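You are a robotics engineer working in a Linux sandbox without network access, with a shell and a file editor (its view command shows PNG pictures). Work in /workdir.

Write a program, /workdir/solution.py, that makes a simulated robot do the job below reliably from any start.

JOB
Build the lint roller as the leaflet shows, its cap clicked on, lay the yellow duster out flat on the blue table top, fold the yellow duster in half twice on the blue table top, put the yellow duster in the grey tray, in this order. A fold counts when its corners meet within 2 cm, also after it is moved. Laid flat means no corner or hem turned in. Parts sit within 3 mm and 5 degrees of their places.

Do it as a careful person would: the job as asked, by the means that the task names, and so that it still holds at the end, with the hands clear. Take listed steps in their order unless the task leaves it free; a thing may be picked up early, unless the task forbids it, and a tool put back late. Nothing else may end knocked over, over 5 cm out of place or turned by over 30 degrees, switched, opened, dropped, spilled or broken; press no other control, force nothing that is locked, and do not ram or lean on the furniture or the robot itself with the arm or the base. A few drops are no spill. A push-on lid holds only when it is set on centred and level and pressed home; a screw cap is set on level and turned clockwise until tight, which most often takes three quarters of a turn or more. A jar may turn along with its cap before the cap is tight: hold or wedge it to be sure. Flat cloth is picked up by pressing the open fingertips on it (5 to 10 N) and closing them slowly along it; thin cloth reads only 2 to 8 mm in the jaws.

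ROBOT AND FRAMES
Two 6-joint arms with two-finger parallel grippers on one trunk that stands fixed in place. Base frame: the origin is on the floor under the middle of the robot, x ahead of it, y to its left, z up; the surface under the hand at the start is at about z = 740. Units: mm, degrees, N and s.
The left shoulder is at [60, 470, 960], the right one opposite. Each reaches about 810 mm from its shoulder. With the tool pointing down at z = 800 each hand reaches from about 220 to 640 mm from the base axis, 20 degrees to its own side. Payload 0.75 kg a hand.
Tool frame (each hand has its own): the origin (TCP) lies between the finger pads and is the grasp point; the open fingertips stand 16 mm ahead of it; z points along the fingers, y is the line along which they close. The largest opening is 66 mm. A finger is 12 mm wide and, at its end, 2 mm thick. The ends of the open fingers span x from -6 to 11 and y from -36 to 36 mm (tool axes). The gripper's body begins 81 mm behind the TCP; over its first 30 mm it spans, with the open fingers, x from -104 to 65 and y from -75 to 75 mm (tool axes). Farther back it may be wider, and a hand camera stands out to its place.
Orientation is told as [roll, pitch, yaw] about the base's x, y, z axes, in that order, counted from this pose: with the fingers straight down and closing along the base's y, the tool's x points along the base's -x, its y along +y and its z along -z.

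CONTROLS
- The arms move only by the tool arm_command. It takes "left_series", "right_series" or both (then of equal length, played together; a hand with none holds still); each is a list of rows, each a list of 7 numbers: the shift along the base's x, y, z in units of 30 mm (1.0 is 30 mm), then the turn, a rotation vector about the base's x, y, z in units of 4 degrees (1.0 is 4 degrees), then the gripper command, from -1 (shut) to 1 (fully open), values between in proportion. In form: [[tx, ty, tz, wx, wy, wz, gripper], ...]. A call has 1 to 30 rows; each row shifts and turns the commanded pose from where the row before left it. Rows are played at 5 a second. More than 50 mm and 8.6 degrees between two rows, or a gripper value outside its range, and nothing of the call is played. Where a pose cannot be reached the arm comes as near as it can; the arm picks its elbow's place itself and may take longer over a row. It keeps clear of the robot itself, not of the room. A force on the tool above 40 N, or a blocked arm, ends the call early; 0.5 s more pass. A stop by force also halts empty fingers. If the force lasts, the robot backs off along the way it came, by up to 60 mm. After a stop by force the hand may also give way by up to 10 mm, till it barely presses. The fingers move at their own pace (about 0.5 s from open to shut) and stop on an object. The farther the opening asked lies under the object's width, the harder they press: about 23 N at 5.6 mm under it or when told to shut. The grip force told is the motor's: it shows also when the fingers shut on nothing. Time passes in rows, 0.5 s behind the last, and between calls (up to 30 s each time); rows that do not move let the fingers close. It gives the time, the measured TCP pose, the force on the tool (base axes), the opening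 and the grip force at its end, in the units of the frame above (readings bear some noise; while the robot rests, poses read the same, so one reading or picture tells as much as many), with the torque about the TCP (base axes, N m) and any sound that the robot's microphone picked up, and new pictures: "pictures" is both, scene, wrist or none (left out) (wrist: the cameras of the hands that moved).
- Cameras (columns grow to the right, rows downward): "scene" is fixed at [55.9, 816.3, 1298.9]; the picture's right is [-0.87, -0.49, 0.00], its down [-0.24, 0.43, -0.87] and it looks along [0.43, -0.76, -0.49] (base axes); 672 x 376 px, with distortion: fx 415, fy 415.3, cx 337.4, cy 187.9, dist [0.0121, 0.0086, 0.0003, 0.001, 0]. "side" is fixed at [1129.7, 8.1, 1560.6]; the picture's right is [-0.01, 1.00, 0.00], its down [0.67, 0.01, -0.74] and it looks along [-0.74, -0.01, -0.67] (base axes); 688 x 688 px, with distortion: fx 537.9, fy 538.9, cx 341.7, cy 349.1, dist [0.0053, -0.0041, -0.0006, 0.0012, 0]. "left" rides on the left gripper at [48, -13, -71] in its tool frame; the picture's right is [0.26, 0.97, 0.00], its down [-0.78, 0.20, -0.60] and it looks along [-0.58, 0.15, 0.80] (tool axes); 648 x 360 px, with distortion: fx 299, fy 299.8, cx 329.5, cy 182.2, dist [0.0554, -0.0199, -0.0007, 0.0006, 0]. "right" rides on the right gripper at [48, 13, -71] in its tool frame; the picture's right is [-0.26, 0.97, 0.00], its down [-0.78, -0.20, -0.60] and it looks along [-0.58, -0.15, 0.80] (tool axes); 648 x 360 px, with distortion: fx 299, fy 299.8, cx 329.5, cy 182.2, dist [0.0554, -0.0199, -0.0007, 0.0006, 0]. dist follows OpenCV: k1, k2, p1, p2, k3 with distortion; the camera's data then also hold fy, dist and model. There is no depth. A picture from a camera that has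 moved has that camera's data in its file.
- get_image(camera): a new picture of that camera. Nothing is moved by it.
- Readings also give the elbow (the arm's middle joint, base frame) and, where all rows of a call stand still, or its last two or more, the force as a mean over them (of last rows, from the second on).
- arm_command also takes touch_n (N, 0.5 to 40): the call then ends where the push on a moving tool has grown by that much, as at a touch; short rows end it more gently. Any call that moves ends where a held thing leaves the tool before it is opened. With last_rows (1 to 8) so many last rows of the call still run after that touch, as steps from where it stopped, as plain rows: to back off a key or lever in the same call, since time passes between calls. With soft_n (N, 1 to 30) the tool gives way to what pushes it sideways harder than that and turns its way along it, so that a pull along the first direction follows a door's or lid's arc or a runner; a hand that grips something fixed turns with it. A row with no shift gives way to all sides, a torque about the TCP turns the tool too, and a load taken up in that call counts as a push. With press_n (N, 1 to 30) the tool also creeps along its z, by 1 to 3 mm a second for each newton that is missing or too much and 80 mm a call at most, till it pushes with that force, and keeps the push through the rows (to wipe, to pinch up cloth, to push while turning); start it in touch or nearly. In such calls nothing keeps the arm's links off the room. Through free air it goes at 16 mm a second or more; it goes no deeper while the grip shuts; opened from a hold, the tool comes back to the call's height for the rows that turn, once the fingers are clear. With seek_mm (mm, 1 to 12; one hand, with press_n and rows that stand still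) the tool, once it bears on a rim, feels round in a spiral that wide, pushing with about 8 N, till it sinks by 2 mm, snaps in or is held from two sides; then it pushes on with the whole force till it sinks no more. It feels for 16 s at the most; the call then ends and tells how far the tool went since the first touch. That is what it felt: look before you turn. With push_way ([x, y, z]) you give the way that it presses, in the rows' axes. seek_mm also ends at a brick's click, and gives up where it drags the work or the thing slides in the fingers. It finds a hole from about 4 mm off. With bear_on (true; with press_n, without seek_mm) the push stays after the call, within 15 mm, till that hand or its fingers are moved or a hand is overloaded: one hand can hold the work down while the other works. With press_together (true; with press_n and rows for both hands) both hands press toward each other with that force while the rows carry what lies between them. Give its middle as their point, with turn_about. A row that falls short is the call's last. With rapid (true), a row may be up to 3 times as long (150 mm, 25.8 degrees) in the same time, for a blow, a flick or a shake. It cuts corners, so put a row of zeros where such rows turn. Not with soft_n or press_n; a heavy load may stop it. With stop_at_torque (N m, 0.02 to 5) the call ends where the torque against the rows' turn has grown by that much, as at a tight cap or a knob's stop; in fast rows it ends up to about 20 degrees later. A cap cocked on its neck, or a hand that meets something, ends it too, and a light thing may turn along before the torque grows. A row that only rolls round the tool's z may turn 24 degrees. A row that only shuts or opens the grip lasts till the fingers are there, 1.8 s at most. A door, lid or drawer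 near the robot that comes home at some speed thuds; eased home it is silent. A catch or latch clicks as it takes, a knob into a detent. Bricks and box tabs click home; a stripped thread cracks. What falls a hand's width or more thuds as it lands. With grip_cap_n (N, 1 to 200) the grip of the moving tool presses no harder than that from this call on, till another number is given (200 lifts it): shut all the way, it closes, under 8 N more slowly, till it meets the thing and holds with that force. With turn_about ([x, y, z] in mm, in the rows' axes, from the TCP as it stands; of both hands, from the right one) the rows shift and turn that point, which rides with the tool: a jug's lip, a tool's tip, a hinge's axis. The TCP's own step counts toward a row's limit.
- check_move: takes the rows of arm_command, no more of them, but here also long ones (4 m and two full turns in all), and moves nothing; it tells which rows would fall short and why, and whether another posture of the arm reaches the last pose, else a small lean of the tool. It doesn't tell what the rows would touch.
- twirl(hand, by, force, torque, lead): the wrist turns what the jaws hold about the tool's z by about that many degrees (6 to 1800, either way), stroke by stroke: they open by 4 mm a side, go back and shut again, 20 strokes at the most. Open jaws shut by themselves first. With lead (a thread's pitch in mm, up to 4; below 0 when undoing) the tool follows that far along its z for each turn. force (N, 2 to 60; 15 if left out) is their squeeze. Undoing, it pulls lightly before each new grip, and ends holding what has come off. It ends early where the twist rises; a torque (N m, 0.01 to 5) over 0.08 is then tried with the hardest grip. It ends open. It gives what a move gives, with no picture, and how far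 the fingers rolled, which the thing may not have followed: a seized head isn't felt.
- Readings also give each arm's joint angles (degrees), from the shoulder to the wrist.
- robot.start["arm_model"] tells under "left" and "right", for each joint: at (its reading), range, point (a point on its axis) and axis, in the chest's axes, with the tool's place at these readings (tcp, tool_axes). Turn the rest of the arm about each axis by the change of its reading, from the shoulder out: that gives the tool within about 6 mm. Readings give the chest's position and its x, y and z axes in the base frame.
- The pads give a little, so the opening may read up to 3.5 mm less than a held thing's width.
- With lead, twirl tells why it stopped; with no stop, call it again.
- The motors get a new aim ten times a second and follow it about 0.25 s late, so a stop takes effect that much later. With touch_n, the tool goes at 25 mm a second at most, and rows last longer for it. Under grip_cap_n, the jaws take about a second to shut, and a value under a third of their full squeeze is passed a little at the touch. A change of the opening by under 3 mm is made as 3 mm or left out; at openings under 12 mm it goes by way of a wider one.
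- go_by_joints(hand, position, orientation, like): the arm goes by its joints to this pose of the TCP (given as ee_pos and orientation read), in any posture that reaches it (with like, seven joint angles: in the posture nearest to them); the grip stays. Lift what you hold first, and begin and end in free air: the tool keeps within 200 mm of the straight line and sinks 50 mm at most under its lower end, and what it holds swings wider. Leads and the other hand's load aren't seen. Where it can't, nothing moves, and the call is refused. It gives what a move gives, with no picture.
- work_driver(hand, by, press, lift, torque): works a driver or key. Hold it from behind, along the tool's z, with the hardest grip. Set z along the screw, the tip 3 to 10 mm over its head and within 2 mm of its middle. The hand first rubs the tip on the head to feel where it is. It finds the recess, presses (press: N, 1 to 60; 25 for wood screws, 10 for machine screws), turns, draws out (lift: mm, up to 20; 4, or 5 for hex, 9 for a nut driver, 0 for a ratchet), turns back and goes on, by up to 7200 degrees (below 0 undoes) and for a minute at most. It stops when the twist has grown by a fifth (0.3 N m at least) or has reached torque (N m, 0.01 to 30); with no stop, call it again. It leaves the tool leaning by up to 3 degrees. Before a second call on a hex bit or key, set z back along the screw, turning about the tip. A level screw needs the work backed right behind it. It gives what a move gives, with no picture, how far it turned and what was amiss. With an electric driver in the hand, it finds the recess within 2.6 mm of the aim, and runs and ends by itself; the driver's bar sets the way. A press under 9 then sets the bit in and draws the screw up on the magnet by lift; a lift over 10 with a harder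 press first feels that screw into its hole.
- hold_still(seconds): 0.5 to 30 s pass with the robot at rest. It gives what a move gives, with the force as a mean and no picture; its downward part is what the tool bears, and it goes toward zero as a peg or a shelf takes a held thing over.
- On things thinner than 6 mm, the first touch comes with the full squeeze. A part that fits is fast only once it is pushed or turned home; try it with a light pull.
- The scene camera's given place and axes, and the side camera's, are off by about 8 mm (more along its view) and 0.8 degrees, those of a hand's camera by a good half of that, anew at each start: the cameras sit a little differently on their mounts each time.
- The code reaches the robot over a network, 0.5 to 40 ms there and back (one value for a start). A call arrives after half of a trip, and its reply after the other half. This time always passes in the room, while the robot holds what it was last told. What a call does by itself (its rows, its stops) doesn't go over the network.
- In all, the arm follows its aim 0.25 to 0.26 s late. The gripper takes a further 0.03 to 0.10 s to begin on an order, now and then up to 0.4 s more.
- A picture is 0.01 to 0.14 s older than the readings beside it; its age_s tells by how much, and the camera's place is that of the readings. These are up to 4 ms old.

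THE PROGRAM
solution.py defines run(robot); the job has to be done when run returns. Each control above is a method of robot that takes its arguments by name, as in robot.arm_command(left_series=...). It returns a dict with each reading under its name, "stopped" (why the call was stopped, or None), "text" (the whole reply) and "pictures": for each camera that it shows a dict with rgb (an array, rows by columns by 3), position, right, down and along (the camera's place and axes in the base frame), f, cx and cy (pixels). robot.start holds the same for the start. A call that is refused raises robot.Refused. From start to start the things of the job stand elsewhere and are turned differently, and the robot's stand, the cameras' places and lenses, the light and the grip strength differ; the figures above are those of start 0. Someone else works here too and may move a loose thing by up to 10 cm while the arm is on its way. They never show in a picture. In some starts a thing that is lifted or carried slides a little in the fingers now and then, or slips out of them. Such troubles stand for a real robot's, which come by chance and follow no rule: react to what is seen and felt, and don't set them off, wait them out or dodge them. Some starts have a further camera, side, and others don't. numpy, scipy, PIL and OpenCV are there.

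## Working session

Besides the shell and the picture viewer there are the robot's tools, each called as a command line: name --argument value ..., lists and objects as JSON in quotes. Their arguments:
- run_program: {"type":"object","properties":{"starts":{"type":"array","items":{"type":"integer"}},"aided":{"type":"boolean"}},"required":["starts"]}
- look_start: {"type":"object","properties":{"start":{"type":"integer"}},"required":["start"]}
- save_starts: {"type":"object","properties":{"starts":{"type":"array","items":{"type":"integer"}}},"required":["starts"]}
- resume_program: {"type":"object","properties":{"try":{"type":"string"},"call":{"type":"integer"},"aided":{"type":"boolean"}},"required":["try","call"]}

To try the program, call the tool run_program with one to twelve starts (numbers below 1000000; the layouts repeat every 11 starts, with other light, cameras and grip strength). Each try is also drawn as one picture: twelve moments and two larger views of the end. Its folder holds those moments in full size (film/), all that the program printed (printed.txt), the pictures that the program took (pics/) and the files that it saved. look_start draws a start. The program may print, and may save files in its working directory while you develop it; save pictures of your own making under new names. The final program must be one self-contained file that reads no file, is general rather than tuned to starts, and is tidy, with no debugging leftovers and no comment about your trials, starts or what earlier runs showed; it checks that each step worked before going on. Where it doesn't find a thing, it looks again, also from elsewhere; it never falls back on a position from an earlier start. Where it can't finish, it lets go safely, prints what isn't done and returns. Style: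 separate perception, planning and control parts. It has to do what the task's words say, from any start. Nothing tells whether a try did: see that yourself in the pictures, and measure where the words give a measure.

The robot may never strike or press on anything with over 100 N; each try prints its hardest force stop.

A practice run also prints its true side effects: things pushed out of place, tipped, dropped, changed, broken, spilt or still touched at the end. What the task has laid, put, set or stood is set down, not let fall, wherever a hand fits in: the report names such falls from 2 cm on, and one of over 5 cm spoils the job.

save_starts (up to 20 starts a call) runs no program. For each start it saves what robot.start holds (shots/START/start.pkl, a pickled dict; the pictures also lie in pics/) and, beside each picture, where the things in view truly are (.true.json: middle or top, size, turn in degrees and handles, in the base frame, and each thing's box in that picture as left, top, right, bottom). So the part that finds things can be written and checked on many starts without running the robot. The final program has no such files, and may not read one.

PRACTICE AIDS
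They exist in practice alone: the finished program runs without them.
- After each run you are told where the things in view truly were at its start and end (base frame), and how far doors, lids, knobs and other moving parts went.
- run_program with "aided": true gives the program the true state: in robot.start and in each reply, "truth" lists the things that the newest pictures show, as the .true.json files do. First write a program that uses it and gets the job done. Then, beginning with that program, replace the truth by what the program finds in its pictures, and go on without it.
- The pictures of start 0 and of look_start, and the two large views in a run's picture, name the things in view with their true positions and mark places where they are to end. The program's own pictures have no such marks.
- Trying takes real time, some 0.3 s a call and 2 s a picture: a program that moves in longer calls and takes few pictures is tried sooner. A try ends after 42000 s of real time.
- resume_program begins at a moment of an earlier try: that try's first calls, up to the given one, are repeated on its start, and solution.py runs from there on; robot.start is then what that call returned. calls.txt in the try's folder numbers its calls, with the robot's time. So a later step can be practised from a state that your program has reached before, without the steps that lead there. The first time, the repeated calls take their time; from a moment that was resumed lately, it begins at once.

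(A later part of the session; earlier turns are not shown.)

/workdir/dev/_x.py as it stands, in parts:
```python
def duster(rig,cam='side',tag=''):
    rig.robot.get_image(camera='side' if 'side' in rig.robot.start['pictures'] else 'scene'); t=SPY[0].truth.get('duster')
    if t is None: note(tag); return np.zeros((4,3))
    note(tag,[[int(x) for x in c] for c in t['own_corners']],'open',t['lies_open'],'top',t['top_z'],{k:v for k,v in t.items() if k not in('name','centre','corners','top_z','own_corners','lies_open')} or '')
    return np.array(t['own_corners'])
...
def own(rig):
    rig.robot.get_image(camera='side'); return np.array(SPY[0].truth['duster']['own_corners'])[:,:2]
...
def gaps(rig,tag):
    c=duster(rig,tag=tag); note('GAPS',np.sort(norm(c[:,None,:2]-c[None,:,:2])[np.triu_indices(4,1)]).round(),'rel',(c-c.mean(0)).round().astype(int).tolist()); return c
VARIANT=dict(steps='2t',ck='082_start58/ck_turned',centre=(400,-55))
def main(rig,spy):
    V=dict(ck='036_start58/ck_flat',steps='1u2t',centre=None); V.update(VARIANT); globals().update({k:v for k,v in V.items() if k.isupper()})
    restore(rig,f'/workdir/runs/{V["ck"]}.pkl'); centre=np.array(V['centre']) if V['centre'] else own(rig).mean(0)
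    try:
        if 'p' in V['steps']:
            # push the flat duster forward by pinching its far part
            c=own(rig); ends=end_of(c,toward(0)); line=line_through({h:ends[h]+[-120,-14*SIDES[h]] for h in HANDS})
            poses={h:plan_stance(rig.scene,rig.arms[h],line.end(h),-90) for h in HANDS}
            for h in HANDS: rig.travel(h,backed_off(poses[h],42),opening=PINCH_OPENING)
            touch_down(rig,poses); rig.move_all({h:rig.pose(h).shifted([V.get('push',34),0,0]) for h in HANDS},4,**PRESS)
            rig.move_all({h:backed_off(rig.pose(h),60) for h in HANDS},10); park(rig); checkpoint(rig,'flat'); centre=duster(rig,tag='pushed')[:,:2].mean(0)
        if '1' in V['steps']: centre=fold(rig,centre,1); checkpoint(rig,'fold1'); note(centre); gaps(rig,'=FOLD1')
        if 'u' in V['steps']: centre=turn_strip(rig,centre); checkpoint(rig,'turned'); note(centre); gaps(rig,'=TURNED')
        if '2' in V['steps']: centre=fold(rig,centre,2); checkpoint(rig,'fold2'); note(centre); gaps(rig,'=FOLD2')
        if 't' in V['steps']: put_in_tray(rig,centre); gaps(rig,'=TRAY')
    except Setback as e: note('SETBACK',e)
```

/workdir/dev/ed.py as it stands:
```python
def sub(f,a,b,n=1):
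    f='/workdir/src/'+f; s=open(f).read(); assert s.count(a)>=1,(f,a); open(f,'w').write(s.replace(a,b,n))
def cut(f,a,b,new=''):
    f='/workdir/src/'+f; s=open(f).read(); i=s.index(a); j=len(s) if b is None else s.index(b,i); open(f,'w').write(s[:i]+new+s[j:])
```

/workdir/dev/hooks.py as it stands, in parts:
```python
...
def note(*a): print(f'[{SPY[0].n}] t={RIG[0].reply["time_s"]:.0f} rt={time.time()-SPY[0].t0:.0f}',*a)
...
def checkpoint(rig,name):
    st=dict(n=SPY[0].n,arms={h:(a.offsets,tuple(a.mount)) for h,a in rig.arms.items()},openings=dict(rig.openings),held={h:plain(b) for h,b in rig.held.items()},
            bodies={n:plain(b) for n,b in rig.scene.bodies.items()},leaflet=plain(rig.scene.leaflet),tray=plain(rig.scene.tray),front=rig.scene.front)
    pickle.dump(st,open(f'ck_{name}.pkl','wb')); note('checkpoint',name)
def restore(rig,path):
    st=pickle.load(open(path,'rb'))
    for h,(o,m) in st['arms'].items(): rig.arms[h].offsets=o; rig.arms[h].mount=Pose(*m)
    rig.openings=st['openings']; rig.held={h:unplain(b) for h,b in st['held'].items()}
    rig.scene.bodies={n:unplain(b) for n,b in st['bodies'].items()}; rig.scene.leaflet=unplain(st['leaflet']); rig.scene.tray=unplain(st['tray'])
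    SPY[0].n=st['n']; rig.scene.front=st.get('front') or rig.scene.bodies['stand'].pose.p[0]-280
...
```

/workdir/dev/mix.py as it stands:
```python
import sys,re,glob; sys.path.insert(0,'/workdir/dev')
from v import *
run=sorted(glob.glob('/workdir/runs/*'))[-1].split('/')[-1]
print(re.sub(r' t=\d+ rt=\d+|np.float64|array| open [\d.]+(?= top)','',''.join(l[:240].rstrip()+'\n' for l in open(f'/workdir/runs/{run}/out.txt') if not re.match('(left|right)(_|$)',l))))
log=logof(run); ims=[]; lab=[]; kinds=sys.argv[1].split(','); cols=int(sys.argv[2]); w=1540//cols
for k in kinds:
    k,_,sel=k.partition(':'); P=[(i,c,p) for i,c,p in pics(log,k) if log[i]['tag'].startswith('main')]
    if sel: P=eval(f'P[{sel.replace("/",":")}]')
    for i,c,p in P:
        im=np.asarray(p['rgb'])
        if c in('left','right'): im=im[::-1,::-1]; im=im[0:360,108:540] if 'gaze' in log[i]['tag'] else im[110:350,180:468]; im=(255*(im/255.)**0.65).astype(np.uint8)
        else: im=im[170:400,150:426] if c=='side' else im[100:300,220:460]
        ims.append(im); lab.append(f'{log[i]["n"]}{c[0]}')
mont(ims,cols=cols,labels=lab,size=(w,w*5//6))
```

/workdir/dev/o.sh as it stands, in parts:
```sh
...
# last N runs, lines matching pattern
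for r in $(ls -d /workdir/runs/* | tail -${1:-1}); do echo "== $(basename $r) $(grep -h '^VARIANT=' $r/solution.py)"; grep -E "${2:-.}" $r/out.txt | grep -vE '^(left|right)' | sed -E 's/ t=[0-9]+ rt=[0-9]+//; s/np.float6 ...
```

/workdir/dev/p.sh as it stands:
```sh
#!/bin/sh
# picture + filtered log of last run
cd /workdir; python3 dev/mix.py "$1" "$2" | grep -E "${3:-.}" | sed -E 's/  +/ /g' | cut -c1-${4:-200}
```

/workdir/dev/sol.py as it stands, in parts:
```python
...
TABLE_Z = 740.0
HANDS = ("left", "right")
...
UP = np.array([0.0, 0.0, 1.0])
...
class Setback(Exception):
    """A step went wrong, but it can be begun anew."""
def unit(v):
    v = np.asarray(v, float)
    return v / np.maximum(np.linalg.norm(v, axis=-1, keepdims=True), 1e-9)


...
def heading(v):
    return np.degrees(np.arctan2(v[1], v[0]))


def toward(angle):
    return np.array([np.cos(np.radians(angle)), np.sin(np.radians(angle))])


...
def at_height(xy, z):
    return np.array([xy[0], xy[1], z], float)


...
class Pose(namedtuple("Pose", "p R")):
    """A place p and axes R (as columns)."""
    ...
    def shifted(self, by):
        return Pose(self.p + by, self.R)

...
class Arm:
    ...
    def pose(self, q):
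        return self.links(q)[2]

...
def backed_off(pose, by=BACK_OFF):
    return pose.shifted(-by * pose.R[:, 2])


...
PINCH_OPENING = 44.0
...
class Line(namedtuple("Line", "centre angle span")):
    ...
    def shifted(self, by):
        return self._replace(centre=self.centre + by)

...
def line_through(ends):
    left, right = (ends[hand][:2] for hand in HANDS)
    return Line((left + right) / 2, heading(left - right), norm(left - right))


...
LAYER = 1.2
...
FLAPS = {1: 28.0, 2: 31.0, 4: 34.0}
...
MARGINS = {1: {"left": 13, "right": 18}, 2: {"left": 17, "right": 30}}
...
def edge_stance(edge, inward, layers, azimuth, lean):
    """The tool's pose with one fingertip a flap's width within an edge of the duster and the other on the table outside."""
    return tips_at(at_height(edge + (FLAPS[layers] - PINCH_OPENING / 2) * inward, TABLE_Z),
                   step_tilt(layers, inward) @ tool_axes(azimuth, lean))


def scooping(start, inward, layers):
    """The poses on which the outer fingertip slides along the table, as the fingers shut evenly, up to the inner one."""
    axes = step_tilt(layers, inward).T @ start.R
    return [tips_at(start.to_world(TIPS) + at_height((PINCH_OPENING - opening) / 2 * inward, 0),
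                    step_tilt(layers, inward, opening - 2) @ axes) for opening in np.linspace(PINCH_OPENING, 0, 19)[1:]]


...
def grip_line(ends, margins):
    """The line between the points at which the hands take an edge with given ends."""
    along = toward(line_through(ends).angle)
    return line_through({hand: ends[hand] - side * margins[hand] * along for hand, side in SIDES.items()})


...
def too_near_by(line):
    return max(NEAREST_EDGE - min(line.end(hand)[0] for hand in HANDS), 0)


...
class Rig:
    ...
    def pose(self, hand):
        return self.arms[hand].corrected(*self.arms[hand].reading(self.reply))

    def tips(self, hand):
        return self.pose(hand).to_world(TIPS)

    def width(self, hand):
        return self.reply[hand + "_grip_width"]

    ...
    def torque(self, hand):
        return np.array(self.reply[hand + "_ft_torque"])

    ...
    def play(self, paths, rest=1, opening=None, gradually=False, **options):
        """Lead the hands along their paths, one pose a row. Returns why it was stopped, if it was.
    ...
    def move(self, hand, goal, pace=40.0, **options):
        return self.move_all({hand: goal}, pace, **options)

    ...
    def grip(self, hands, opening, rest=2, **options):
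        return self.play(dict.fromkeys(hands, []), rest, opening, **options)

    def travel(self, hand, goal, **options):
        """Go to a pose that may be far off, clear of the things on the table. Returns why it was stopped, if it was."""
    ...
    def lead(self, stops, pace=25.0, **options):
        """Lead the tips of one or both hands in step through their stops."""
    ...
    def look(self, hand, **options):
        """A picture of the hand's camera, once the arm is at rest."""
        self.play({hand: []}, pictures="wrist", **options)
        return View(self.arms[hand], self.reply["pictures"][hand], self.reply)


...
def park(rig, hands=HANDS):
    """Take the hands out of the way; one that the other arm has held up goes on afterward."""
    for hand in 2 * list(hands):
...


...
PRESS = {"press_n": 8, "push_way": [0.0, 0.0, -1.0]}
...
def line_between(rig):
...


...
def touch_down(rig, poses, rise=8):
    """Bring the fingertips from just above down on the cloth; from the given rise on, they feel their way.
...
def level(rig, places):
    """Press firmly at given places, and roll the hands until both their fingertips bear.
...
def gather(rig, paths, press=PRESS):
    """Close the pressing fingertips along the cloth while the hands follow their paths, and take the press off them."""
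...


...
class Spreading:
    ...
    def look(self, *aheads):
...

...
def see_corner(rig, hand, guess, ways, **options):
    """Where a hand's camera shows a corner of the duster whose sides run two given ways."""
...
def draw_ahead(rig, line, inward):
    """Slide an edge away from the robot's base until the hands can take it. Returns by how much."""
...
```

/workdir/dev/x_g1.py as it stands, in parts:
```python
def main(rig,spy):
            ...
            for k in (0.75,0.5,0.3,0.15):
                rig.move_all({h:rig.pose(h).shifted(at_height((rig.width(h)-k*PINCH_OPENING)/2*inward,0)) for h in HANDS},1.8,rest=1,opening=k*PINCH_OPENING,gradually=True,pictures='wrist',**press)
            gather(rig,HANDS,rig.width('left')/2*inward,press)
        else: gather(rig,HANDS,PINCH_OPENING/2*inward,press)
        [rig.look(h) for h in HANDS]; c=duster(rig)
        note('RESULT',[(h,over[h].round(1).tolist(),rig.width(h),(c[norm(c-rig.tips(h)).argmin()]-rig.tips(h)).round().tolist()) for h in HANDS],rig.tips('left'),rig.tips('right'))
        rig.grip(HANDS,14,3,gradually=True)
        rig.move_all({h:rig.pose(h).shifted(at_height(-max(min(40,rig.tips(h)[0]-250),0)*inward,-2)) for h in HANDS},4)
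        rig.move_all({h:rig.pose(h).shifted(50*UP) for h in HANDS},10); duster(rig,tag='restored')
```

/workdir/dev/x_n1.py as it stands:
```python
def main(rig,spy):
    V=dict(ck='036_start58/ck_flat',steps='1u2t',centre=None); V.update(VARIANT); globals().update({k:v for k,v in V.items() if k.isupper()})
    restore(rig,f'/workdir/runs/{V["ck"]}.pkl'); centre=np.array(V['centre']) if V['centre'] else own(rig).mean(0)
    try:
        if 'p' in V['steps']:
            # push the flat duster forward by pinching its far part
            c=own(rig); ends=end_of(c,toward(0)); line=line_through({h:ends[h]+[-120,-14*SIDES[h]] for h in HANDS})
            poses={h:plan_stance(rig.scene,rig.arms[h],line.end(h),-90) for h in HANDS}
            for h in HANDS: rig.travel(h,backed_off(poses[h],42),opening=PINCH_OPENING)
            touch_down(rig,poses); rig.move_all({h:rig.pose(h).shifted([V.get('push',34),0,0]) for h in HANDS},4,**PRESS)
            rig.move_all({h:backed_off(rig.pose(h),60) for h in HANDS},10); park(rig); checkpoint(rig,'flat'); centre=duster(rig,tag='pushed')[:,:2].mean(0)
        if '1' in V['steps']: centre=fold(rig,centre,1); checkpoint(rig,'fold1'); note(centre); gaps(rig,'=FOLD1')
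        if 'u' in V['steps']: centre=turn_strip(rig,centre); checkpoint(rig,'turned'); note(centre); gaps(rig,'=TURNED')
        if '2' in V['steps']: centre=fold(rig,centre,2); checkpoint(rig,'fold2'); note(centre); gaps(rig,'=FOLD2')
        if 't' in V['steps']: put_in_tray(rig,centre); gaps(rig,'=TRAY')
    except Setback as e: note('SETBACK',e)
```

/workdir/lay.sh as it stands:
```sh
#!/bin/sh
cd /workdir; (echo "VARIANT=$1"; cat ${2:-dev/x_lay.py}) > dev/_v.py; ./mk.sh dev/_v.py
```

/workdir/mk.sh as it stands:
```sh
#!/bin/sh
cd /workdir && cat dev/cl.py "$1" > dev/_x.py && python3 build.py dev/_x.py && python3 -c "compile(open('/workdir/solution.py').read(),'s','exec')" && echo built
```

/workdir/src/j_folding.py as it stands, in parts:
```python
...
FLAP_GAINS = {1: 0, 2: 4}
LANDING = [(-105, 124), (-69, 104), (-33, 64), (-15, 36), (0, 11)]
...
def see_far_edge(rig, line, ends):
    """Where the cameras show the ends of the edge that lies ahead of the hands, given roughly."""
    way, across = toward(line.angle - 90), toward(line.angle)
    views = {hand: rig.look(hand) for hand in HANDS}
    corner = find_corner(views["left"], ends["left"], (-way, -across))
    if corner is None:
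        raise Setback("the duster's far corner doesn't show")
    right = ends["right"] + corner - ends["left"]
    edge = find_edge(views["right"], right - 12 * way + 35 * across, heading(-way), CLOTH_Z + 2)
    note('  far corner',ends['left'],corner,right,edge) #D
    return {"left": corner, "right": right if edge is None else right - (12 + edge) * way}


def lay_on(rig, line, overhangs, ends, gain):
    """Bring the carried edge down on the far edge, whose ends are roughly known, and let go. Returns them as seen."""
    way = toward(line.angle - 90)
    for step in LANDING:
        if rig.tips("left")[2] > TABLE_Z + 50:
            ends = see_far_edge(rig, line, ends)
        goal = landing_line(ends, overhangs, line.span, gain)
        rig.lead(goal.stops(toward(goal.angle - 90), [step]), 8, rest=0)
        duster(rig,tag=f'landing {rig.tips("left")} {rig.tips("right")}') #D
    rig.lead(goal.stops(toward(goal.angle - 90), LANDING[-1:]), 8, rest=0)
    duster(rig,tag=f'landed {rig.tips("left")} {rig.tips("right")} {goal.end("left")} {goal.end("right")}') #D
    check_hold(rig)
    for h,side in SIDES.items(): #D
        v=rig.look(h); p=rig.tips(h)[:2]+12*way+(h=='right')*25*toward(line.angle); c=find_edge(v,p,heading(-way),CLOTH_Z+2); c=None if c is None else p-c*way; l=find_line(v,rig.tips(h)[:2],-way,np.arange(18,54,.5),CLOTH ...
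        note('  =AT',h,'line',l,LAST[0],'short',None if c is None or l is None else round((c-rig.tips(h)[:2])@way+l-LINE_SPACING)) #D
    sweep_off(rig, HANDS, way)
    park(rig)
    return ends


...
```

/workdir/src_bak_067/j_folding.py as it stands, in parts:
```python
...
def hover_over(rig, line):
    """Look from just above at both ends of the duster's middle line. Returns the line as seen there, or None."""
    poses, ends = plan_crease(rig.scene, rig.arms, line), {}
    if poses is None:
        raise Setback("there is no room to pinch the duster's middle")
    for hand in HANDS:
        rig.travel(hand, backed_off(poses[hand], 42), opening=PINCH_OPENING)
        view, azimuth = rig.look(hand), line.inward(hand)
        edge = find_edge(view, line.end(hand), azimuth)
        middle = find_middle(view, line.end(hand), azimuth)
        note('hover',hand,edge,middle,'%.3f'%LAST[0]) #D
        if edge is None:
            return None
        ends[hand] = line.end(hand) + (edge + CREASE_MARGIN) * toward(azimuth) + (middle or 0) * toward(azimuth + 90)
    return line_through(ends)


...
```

View /workdir/view/m.png

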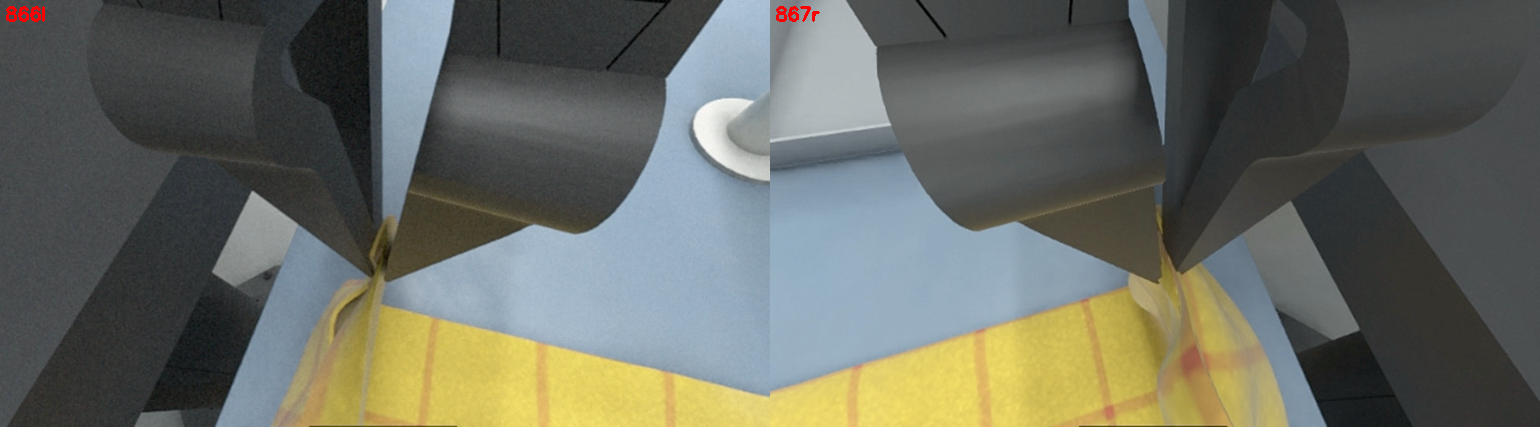

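```bash
cd /workdir; python3 - <<'E'
import sys; sys.path.insert(0,'dev')
from ed import *
sub('j_folding.py','''ahead of the hands, given roughly."""''','''ahead of the hands, given roughly; or None."""''')
sub('j_folding.py','''        raise Setback("the duster's far corner doesn't show")
    right''','''        return None
    right''')
sub('j_folding.py','''    way = toward(line.angle - 90)
    for step in LANDING:
        if rig.tips("left")[2] > TABLE_Z + 50:
            ends = see_far_edge(rig, line, ends)
''','''    way, seen = toward(line.angle - 90), None
    for step in LANDING:
        if rig.tips("left")[2] > TABLE_Z + 50:
            seen = see_far_edge(rig, line, ends) or seen
            ends = seen or ends
        elif seen is None:
            raise Setback("the duster's far corner doesn't show")
''')
E
cat >> dev/x_n1.py <<'E'
E
python3 - <<'E'
s=open('/workdir/dev/x_n1.py').read()
s=s.replace("        if 'u' in V","""        if 'L' in V['steps']:
            line=line_between(rig)._replace(span=V['span']); overhangs={h:np.array(o) for h,o in zip(HANDS,V['over'])}; ends={h:np.array(o,float) for h,o in zip(HANDS,V['ends'])}
            centre=line_through(lay_on(rig,line,overhangs,ends,FLAP_GAINS[2])).centre-[87,0]; checkpoint(rig,'fold2'); note(centre); gaps(rig,'=FOLD2')
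        if 'u' in V""")
open('/workdir/dev/x_n1.py','w').write(s)
E
./lay.sh "dict(steps='Lt',ck='085_start58/ck_upright2',centre=(400,-55),span=129.6,over=((24.3,16.4),(29.3,28.4)),ends=((466,43),(466,-126)))" dev/x_n1.py; sed -n 864,868p runs/085*/calls.txt
```

```text
built
864 1294.8 s arm_command
865 1294.9 s get_image
866 1300.5 s arm_command
867 1300.6 s get_image
868 1301.3 s arm_command
```

resume_program --try "085_start58" --call 867 --aided true

```text
start 58: the program ran to its end; ended at 1479 s after 144 calls; force stops 0; side effects: none; picture: runs/086_start58/film.png
truly, at the start (base frame, mm): roller drum middle [322.0, 168.0, 784.0], turned -48.0 degrees; bearing ring middle [306.0, 338.0, 746.0], turned -147.0 degrees; fresh lint roll middle [402.0, 222.0, 790.0], turned 15.0 degrees; roller cover middle [610.0, 371.0, 802.0], turned -35.0 degrees; roller end cap middle [212.0, 192.0, 749.0], turned 137.0 degrees; yellow duster middle [517.0, -117.0, 762.0], its own corners [[605.0, -31.0, 768.0], [506.0, -91.0, 741.0], [398.0, -151.0, 741.0], [585.0, -128.0, 768.0]], 20% lying open; blue table top top [560.0, -45.0, 740.0], turned -90.0 degrees; tray top [390.0, -390.0, 744.0], turned -90.0 degrees; lint roller handle middle [490.0, 225.0, 849.0], turned -90.0 degrees
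truly, at the end (base frame, mm): roller cover middle [488.0, 224.0, 903.0], turned 15.0 degrees; yellow duster middle [413.0, 6.0, 744.0], its own corners [[479.0, 92.0, 746.0], [496.0, 96.0, 743.0], [495.0, 97.0, 744.0], [494.0, 79.0, 746.0]], 25% lying open; blue table top top [560.0, -45.0, 740.0], turned -90.0 degrees; tray top [390.0, -390.0, 744.0], turned -90.0 degrees; grey tray middle [390.0, -390.0, 755.0], turned -90.0 degrees; lint roller handle middle [489.0, 225.0, 849.0], turned -90.0 degrees
```

```bash
cd /workdir; dev/p.sh left:0/,side:1/ 6 'overh|gath|SET|FLAP|shut|upright|level|corner|stop|land|=|GAPS|scoop|INTRAY'
```

```text
[868] landing [334.4 28.5 859.6] [ 330.5 -100.1 861.7] [[337, 41, 857], [478, 53, 742], [477, 54, 743], [336, 30, 872]] top 875.0
[870] far corner [466. 43.] [477. 47.] [ 477. -122.] None
[872] landing [377.8 33.4 844.8] [374.1 -95.1 842.5] [[380, 45, 842], [478, 53, 742], [477, 54, 743], [380, 35, 858]] top 858.0
[874] far corner [477. 47.] [477. 47.5] [ 477. -121.5] -16.5
[876] landing [416.3 30. 802.9] [ 414. -100.3 803.2] [[418, 42, 801], [478, 53, 742], [477, 54, 743], [418, 32, 816]] top 816.0
[878] far corner [477. 47.5] [477. 48.] [ 481.5 -120.9] -11.5
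[880] landing [431.7 32.5 776.6] [432.4 -98.6 775.9] [[434, 45, 775], [478, 53, 742], [477, 54, 743], [434, 35, 790]] top 790.0
[882] landing [447.4 30.6 751. ] [448. -97.9 751.1] [[450, 43, 748], [479, 53, 745], [478, 54, 746], [450, 33, 764]] top 768.0
[884] landed [448.3 30.7 750.7] [ 447.3 -100.2 749.1] [448.6 31. ] [447.8 -98.6] [[451, 43, 748], [479, 53, 744], [478, 54, 745], [450, 33, 764]] top 768.0
[885] =AT left line None -0.001 short None
[886] =AT right line 50.0 0.099 short 26
[898] =FOLD2 [[487, 49, 747], [509, 56, 743], [508, 57, 744], [508, 39, 746]] top 763.0
[898] GAPS [ 1. 17. 18. 22. 23. 23.] rel [[-16, -1, 2], [6, 6, -2], [5, 7, -1], [5, -11, 1]]
[909] GAPS [ 1. 17. 18. 22. 23. 23.]
[917] gathered [2.3] [([435. , -92.9, 742.4])]
[923] scooped 2.0 [[485, 68, 746], [505, 74, 743], [504, 74, 744], [504, 57, 746]] top 764.0
[923] GAPS [ 1. 17. 17. 20. 21. 22.] rel [[-14, 0, 1], [6, 6, -2], [4, 6, -1], [4, -11, 1]]
[934] GAPS [ 1. 17. 17. 19. 20. 21.]
[944] gathered [3.6] [([434.6, -73.3, 744.9])]
[950] scooped 2.3 [[481, 79, 746], [501, 84, 743], [500, 85, 744], [499, 67, 746]] top 772.0
[950] GAPS [ 1. 17. 18. 20. 21. 22.] rel [[-14, 0, 1], [6, 5, -2], [5, 6, -1], [4, -12, 1]]
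[961] GAPS [ 1. 16. 17. 19. 20. 22.]
[969] gathered [3.3] [([430.3, -65.5, 743.7])]
[975] scooped 2.0 [[478, 88, 746], [496, 93, 743], [496, 93, 744], [495, 76, 746]] top 770.0
[975] GAPS [ 0. 17. 17. 19. 19. 21.] rel [[-13, 0, 1], [5, 6, -2], [5, 6, -1], [4, -12, 1]]
[986] GAPS [ 0. 17. 17. 19. 19. 21.]
[996] gathered [2.3] [([422. , -57.8, 743.4])]
[1002] scooped 2.0 [[479, 92, 746], [496, 96, 743], [495, 97, 744], [494, 80, 746]] top 768.0
[1002] GAPS [ 1. 16. 17. 17. 17. 19.] rel [[-12, 1, 1], [5, 5, -2], [4, 6, -1], [3, -11, 1]]
[1008] SETBACK the folded duster can't be picked up
```

View /workdir/view/m.png

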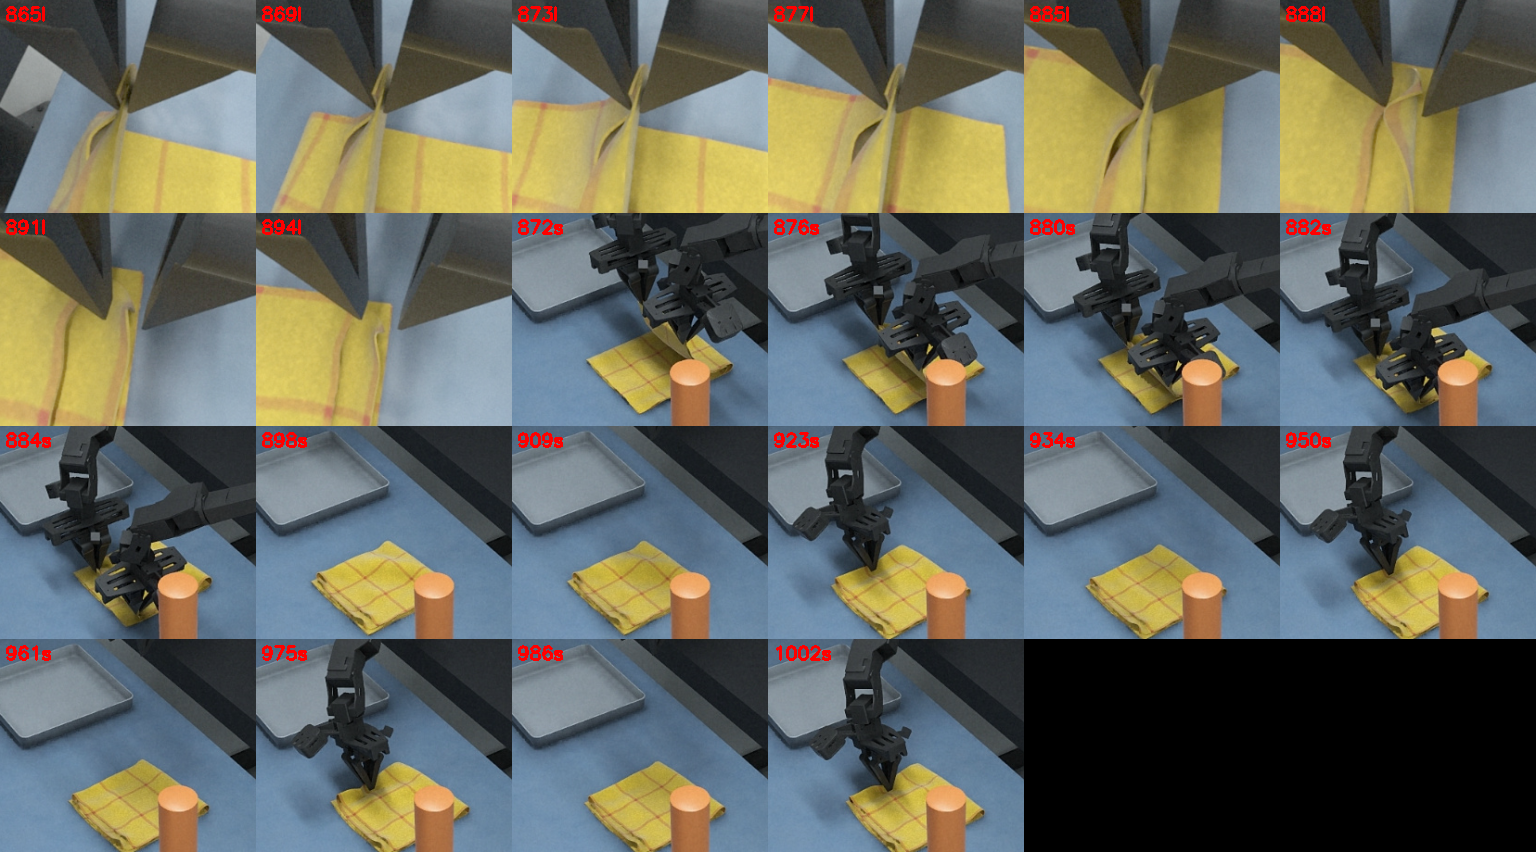

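```bash
cd /workdir; grep -l "def pinch_middle" runs/*/solution.py | tr '\n' ' '; for r in $(grep -l "pinch_middle" runs/*/solution.py); do d=$(dirname $r); echo "== $d $(grep -h '^VARIANT=' $r | cut -c1-150)"; grep -E "GAPS|SETBACK|=FOLD|gathered" $d/out.txt | sed -E 's/ t=[0-9]+ rt=[0-9]+//; s/array//g' | cut -c1-150 | head -12; done | head -90
```

```text
runs/036_start52/solution.py runs/036_start53/solution.py runs/036_start54/solution.py runs/036_start55/solution.py runs/036_start56/solution.py runs/036_start57/solution.py runs/036_start58/solution.py runs/036_start59/solution.py runs/036_start60/solution.py runs/036_start61/solution.py runs/036_start62/solution.py runs/036_start63/solution.py runs/037_start58/solution.py runs/038_start58/solution.py runs/039_start58/solution.py runs/040_start58/solution.py runs/041_start58/solution.py runs/042_start58/solution.py runs/043_start58/solution.py runs/044_start58/solution.py runs/045_start58/solution.py runs/046_start58/solution.py runs/047_start58/solution.py runs/048_start58/solution.py runs/049_start58/solution.py runs/050_start58/solution.py runs/051_start58/solution.py runs/052_start58/solution.py runs/053_start58/solution.py runs/054_start58/solution.py runs/055_start58/solution.py runs/056_start58/solution.py runs/057_start58/solution.py runs/058_start58/solution.py runs/059_start58/solution.py runs/060_start58/solution.py runs/061_start58/solution.py runs/062_start58/solution.py runs/063_start58/solution.py runs/064_start58/solution.py runs/065_start58/solution.py runs/066_start58/solution.py runs/067_start58/solution.py == runs/036_start52 
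[620] GAPS [351.  354.  355.1 357.  500.  502.1]
[701] GAPS [ 70.2  71.7 300.1 353.  357.  403.3]
[1025] GAPS [345.3 350.2 353.1 355.1 491.6 500.7]
[1060] GAPS [  4.1  18.4 346.3 348.3 358.  360.1]
[1139] GAPS [ 5.7 15.4 20.1 22.2 22.7 23.5]
[1160] GAPS [ 5.7 15.  19.8 22.  22.2 23.9]
[1191] GAPS [ 3.2 12.2 21.  23.7 31.6 34.4]
[1210] GAPS [ 4.  11.8 22.7 25.5 33.3 36.4]
[1230] GAPS [ 4.  11.8 23.3 26.1 33.8 36.9]
[1255] GAPS [16.4 32.3 41.8 44.5 51.2 56.1]
== runs/036_start53 
== runs/036_start54 
[561] GAPS [338.1 350.1 351.6 357.1 492.4 495.1]
[593] GAPS [ 13.2  15.  345.1 349.1 354.5 358.1]
[625] GAPS [ 8.7 14.4 17.8 22.8 27.  27.9]
[644] GAPS [ 7.3 17.9 18.2 19.2 26.4 26.9]
== runs/036_start55 
[557] GAPS [345.2 347.3 355.  355.4 491.6 500.2]
[616] GAPS [  3.3  17.2 352.2 355.2 357.1 360. ]
[1015] GAPS [329.3 341.6 349.1 352.1 478.  491.6]
== runs/036_start56 
== runs/036_start57 
== runs/036_start58 
[710] GAPS [349.1 352.  353.1 356.1 495.7 501.4]
[744] GAPS [  7.8   9.  350.  353.1 358.  361.1]
[812] GAPS [ 5.8 10.4 14.9 42.6 50.7 55.6]
== runs/036_start59 
== runs/036_start60 
== runs/036_start61 
== runs/036_start62 
== runs/036_start63 
[523] GAPS [338.1 344.5 352.  354.  478.7 502.8]
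[557] GAPS [ 11.2  36.5 340.9 345.3 355.1 360.4]
[620] GAPS [ 11.4  35.4 113.7 121.1 147.7 154.4]
== runs/037_start58 VARIANT=dict(margin=14,flap=(34,34),open=44,tilt=(2,5),short=12)
== runs/038_start58 VARIANT=dict(flap=(34,34),open=44,tilt=(3,3))
== runs/039_start58 VARIANT={}
[711] GAPS [349.1 352.  353.1 356.1 495.7 501.4]
[738] GAPS [  8.4  17.2 348.2 353.1 358.  363.1]
[783] GAPS [19.8 38.5 40.4 43.8 48.1 58.8]
[808] GAPS [17.1 17.8 34.7 35.1 35.7 45.4]
== runs/040_start58 VARIANT={}
[711] GAPS [349.1 352.  353.1 356.1 495.7 501.4]
[737] GAPS [  5.7  11.9 351.1 353.  355.2 357. ]
[770] GAPS [11.7 15.2 19.1 22.2 23.  25.5]
[795] GAPS [ 9.3 10.8 18.9 21.8 24.4 26.2]
== runs/041_start58 VARIANT=dict(trials=[(17,-38)])
== runs/042_start58 VARIANT=[((290,-45),2,(-10,0)),((290,-45),8,(0,12)),((285,-35),3,(10,-10)),((590,-45),3,(10,0)),((590,-40),3,(0,-12))]
== runs/043_start58 VARIANT=dict()
[744] GAPS [  5.7  11.9 351.1 353.  355.2 357. ]
[768] GAPS [ 24.   32.6 110.3 119.9 131.4 143.1] rel [[-2.0, 70.0, 22.0], [14.0, -58.0, -3.0], [-6.0, -64.0, -28.0], [-5.0, 50.0, 9.0]]
[774] GAPS [16.6 21.1 65.1 69.1 77.3 84.6] rel [[14.0, 38.0, 2.0], [2.0, -30.0, -1.0], [-16.0, -42.0, -1.0], [-2.0, 34.0, -1.0]]
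[776] GAPS [16.4 19.3 67.1 71.  75.3 82.7] rel [[14.0, 38.0, 1.0], [2.0, -32.0, 0.0], [-16.0, -40.0, -1.0], [-2.0, 34.0, -1.0]]
[781] GAPS [15.7 20.2 67.2 71.7 75.3 83.2] rel [[14.0, 38.0, 2.0], [4.0, -33.0, -0.0], [-16.0, -40.0, -0.0], [-2.0, 34.0, -0.0]]
[788] GAPS [15.7 20.2 67.2 71.7 75.3 83.2]
== runs/044_start58 VARIANT=dict()
[744] GAPS [  5.7  11.9 351.1 353.  355.2 357. ]
[759] GAPS [  8.6  31.6 309.1 316.3 335.1 342. ] rel [[10, 150, 3], [1, -159, 0], [-4, -166, -1], [-8, 176, -2]]
[762] GAPS [  8.6  31.6 309.1 316.3 335.1 342. ] rel [[10, 150, 3], [1, -159, 0], [-4, -166, -1], [-8, 176, -2]]
[764] GAPS [  8.6  31.6 309.1 316.3 335.1 342. ] rel [[10, 150, 3], [1, -159, 0], [-4, -166, -1], [-8, 176, -2]]
[766] GAPS [  8.6  31.6 309.1 316.3 335.1 342. ] rel [[10, 150, 3], [1, -159, 0], [-4, -166, -1], [-8, 176, -2]]
[770] GAPS [  8.6  31.6 309.1 316.3 335.1 342. ] rel [[10, 150, 3], [1, -159, 0], [-4, -166, -1], [-8, 176, -2]]
[775] GAPS [  8.7  32.  309.1 316.3 335.1 342. ]
== runs/045_start58 VARIANT=dict()
== runs/046_start58 VARIANT=dict(shut=0)
[744] GAPS [  5.7  11.9 351.1 353.  355.2 357. ]
[773] GAPS [  6.  11. 349. 351. 354. 356.] rel [[6, 175, 2], [2, -174, 0], [-2, -179, -1], [-5, 177, -2]]
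[776] GAPS [  6.  11. 349. 351. 354. 356.] rel [[6, 175, 2], [2, -174, 0], [-2, -179, -1], [-5, 177, -2]]
[778] GAPS [  6.  11. 349. 351. 354. 356.] rel [[6, 175, 2], [2, -174, 0], [-2, -179, -1], [-5, 177, -2]]
[780] GAPS [  6.  11. 349. 351. 354. 356.] rel [[6, 175, 2], [2, -174, 0], [-2, -179, -1], [-5, 177, -2]]
[784] GAPS [  6.  11. 349. 351. 354. 356.] rel [[6, 175, 2], [2, -174, 0], [-2, -179, -1], [-5, 177, -2]]
[789] GAPS [  6.5  11.9 349.  351.1 354.1 356. ]
== runs/047_start58 VARIANT=dict(shut=0)
[744] GAPS [  5.7  11.9 351.1 353.  355.2 357. ]
[762] GAPS [12. 15. 26. 37. 37. 47.] rel [[16, 18, 0], [-8, -22, 4], [-8, -10, -2], [2, 14, -4]]
[765] GAPS [ 9. 14. 28. 37. 38. 47.] rel [[16, 18, 2], [-12, -19, 0], [-8, -12, 0], [4, 14, -2]]
[767] GAPS [14. 17. 18. 31. 37. 45.] rel [[12, 13, 5], [-14, -24, -2], [6, 0, -2], [-6, 12, 0]]
[769] GAPS [12. 16. 19. 31. 36. 43.] rel [[12, 12, 5], [-11, -24, -2], [6, 2, -2], [-7, 12, 0]]
[773] GAPS [12. 16. 19. 31. 36. 43.] rel [[12, 12, 5], [-11, -24, -3], [6, 2, -3], [-7, 12, 0]]
== runs/048_start58 VARIANT=dict()
[744] GAPS [  5.7  11.9 351.1 353.  355.2 357. ]
[765] GAPS [11. 12. 27. 36. 38. 47.] rel [[15, 18, 1], [-11, -22, 4], [-9, -10, -2], [5, 14, -3]]
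[786] GAPS [ 9. 16. 54. 64. 69. 79.] rel [[40, 6, 1], [-37, -10, 0], [-28, -6, 0], [24, 10, 0]]
== runs/049_start58 VARIANT=dict()
[711] GAPS [349.1 352.  353.1 356.1 495.7 501.4]
[786] GAPS [  8.1  13.5 349.1 354.  358.  363.1]
[823] GAPS [ 31.  37.  70.  82. 100. 104.] rel [[-15, 55, -1], [5, 31, 2], [23, -37, -1], [-12, -49, -1]]
== runs/050_start58 VARIANT=dict(MARGINS=dict(left=34,right=14))
[710] GAPS [  8.1  13.5 349.1 354.  358.  363.1]
```

```bash
cd /workdir; sed -E 's/ t=[0-9]+ rt=[0-9]+//; s/array//g; s/np.float64//g' runs/042_start58/out.txt | grep -vE '^(left|right)' | cut -c1-200 | head -30; sed -n '/^VARIANT/,$p' runs/042_start58/solution.py | head -30; grep -n "def fold_strip\|def pinch_middle" -A28 src_bak_049/j_folding.py | head -90
```

```text
[739] start [[260, -20, 744], [613, -13, 743], [623, -27, 743], [265, -26, 741]] open 0.5 top 761.0 
[739] lean 0.0
[746] pressed 2 [291.7 -48.8 743.6] [[263, -25, 748], [613, -13, 743], [623, -27, 743], [267, -30, 741]] open 0.49 top 761.0 
[747] moved [-1.9  0.7 -0. ] [ 6.1 -9.1  6. ]
[748] dragged [[261, -25, 749], [613, -13, 743], [623, -27, 743], [265, -30, 741]] open 0.5 top 761.0 
[751] off [[253, -20, 743], [607, -10, 743], [617, -24, 743], [258, -26, 741]] open 0.51 top 761.0 
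[751] lean 0.0
[756] pressed 8 [292.7 -49.6 743.2] [[255, -23, 747], [607, -10, 743], [617, -24, 743], [260, -29, 741]] open 0.5 top 761.0 
[757] moved [-1.2  4.6  0.3] [ 2.4 -8.1 10.4]
[758] dragged [[254, -19, 749], [607, -10, 743], [617, -24, 743], [259, -25, 741]] open 0.51 top 761.0 
[761] off [[252, -5, 743], [606, -11, 743], [615, -25, 743], [257, -12, 741]] open 0.51 top 761.0 
[761] lean 0.0
[766] pressed 3 [286.  -39.1 743.2] [[254, -8, 746], [605, -11, 743], [615, -25, 743], [259, -15, 742]] open 0.5 top 761.0 
[767] moved [ 7.1 -9.9  0.2] [-5.9 10.9  5.4]
[768] dragged [[261, -19, 748], [605, -10, 743], [615, -25, 743], [266, -25, 742]] open 0.49 top 758.0 
[771] off [[255, -13, 743], [605, -10, 743], [615, -25, 743], [261, -19, 741]] open 0.5 top 758.0 
Traceback (most recent call last):
  File "solution.py", line 2397, in run
    try: main(rig,spy)
         ~~~~^^^^^^^^^
  File "solution.py", line 2433, in main
    pose=plan_stance(rig.scene,rig.arms[h],np.(p,float),-30); note('lean',lean_of(pose))
                                                                               ~~~~~~~^^^^^^
  File "solution.py", line 1142, in lean_of
    return np.degrees(np.arccos(np.clip(-pose.R[2, 2], -1, 1)))
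                                         ^^^^^^
AttributeError: 'NoneType' object has no attribute 'R'
VARIANT=[((290,-45),2,(-10,0)),((290,-45),8,(0,12)),((285,-35),3,(10,-10)),((590,-45),3,(10,0)),((590,-40),3,(0,-12))]
def main(rig,spy):
    restore(rig,'/workdir/runs/036_start58/ck_flat.pkl'); SPY[0].n=738
    c=duster(rig,tag='start'); h='left'
    for p,f,d in VARIANT:
        pose=plan_stance(rig.scene,rig.arms[h],np.array(p,float),-30); note('lean',lean_of(pose))
        rig.travel(h,backed_off(pose,30),opening=SHUT); rig.move(h,pose.shifted(8*UP),6); rig.settle(h,pose.shifted(8*UP),1.5,3)
        P=dict(press_n=f,push_way=[0,0,-1]); rig.grip([h],SHUT,10,**P); a=rig.tips(h); duster(rig,tag=f'pressed {f} {a}')
        rig.move(h,rig.pose(h).shifted([*d,0]),2,**P); note('moved',rig.tips(h)-a,rig.force(h)); duster(rig,tag='dragged'); rig.look(h,**P)
        rig.move(h,backed_off(rig.pose(h),30),10); duster(rig,tag='off')
43:def pinch_middle(rig, line, fold):
44-    """Stand the fingertips astride both ends of the middle line, as exactly as they come, and pinch it up."""
45-    lead = fold.lead / 2 * toward(line.angle + 90)
46-    poses = plan_crease(rig.scene, rig.arms, line._replace(centre=line.centre - lead))
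47-    if poses is None:
48-        raise Setback("there is no room to pinch the duster's middle")
49-    again = dict(poses)
50-    for attempt in range(4):
51-        touch_down(rig, again)
52-        level(rig, again)
53-        for hand in list(again):
54-            across = toward(line.inward(hand) + 90)
55-            middle = find_middle(rig.look(hand, **FIRM_PRESS), rig.tips(hand)[:2], line.inward(hand))
56-            error = 0.0 if middle is None else middle - lead @ across
57-            note('  open',hand,middle,'error %.1f'%error,'%.3f'%LAST[0],rig.pose(hand).p-poses[hand].p) #D
58-            again[hand] = again[hand].shifted(at_height(0.8 * error * across, 0))
59-            if abs(error) < 1.6 + attempt / 2:
60-                del again[hand]
61-        if not again or attempt == 3:
62-            break
63-        unload(rig, again)
64-    gather(rig, HANDS, press=FIRM_PRESS)
65-    unload(rig, HANDS)
66-    note('  shut',[rig.width(h) for h in HANDS],[rig.tips(h) for h in HANDS]) #D
67-    check_hold(rig)
68-
69-
70-def fold_once(rig, fold, centre, along, then):
71-    """Lift the duster by its middle line, so that its halves hang together, and lay it down folded.
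```

```bash
cd /workdir; cat > dev/x_g5.py <<'E'
def main(rig,spy):
    global LAYER,PINCH_OPENING
    V=dict(ck='082_start58/ck_turned',trials=[]); V.update(VARIANT); globals().update({k:v for k,v in V.items() if k.isupper()})
    restore(rig,f'/workdir/runs/{V["ck"]}.pkl'); h='left'
    for T in V['trials']:
        T=dict(dict(flap=25,margin=14,open=44,press=14,layer=1.2,film=0),**T); note('TRIAL',T)
        FLAPS[2],PINCH_OPENING,LAYER=T['flap'],T['open'],T['layer']; press={**PRESS,'press_n':T['press']}
        c=own(rig); inward=unit(c[1]-c[0]); across=toward(heading(inward)-90); end=c[0]
        ends={'left':end,'right':end+175*across}
        if too_near_by(grip_line(ends,MARGINS[2]))>8: draw_ahead(rig,grip_line(ends,MARGINS[2]).shifted(-15*inward),inward); park(rig,['right']); c=own(rig); inward=unit(c[1]-c[0]); across=toward(heading(inward)-90); end=c[0]
        ways=(inward,across)
        plan=lambda: edge_stance(end+T['margin']*across,inward,2,heading(inward)+90,-10)
        try:
            rig.travel(h,backed_off(plan(),42),opening=PINCH_OPENING); end=see_corner(rig,h,end,ways)
            level(rig,touch_down(rig,{h:plan()},10))
            over=np.array(ways)@(rig.tips(h)[:2]+PINCH_OPENING/2*inward-see_corner(rig,h,end,ways,**press))
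        except Setback as e: note('SETBACK',e); break
        c0=duster(rig); rel=lambda c:[(np.r_[np.array(ways)@(c[k]-rig.tips(h))[:2],(c[k]-rig.tips(h))[2]]).round().astype(int).tolist() for k in (0,3)]
        r0=rel(c0); t0=rig.tips(h); path=scooping(rig.pose(h),inward,2)
        if T['film']:
            for a,b in ((0,9),(9,12),(12,15)):
                rig.play({h:path[a:b]},1,PINCH_OPENING*(1-b/18),gradually=True,pictures='wrist',**press); note('  part',rig.width(h),rel(duster(rig)),round(rig.torque(h) @ unit(np.cross(rig.pose(h).R[:, 1], UP)),2))
            path=path[15:]
        gather(rig,{h:path},press); w1=rig.width(h); r1=rel(duster(rig)); t1=rig.tips(h)
        rig.lead({h:[Pose(at_height(rig.tips(h)[:2]-6*inward,TABLE_Z+25),plan().R)]},4)
        rig.look(h); note('RESULT',over.round(1).tolist(),'before',r0,'moved',(np.array(ways)@(t1-t0)[:2]).round(),'w',w1,r1,'lifted',rig.width(h),rel(duster(rig)))
        rig.lead({h:[Pose(at_height(rig.tips(h)[:2]-8*inward,TABLE_Z+6),plan().R)]},4)
        rig.grip([h],14,3,gradually=True)
        rig.lead({h:[Pose(at_height(rig.tips(h)[:2]-36*inward,TABLE_Z+5),plan().R)]},4)
        rig.move(h,rig.pose(h).shifted(50*UP),10); duster(rig,tag='restored')
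E
./lay.sh "dict(trials=[dict(flap=24,film=1),dict(flap=24),dict(flap=20),dict(flap=28),dict(flap=24,layer=0.9),dict(flap=24,layer=1.6),dict(flap=24,open=34),dict(flap=20,open=30)])" dev/x_g5.py
```

```text
built
```

resume_program --try "082_start58" --call 814 --aided true

```text
start 58: the program ran to its end; ended at 1631 s after 313 calls; force stops 0; side effects: none; picture: runs/087_start58/film.png
truly, at the start (base frame, mm): roller drum middle [322.0, 168.0, 784.0], turned -48.0 degrees; bearing ring middle [306.0, 338.0, 746.0], turned -147.0 degrees; fresh lint roll middle [402.0, 222.0, 790.0], turned 15.0 degrees; roller cover middle [610.0, 371.0, 802.0], turned -35.0 degrees; roller end cap middle [212.0, 192.0, 749.0], turned 137.0 degrees; yellow duster middle [517.0, -117.0, 762.0], its own corners [[605.0, -31.0, 768.0], [506.0, -91.0, 741.0], [398.0, -151.0, 741.0], [585.0, -128.0, 768.0]], 20% lying open; blue table top top [560.0, -45.0, 740.0], turned -90.0 degrees; tray top [390.0, -390.0, 744.0], turned -90.0 degrees; lint roller handle middle [490.0, 225.0, 849.0], turned -90.0 degrees
truly, at the end (base frame, mm): roller cover middle [488.0, 224.0, 903.0], turned 15.0 degrees; yellow duster middle [453.0, -19.0, 743.0], its own corners [[291.0, 36.0, 744.0], [612.0, 96.0, 744.0], [601.0, 101.0, 742.0], [263.0, 15.0, 750.0]], 50% lying open; blue table top top [560.0, -45.0, 740.0], turned -90.0 degrees; tray top [390.0, -390.0, 744.0], turned -90.0 degrees; lint roller handle middle [489.0, 225.0, 849.0], turned -90.0 degrees; grey tray middle [390.0, -390.0, 755.0], turned -90.0 degrees
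```

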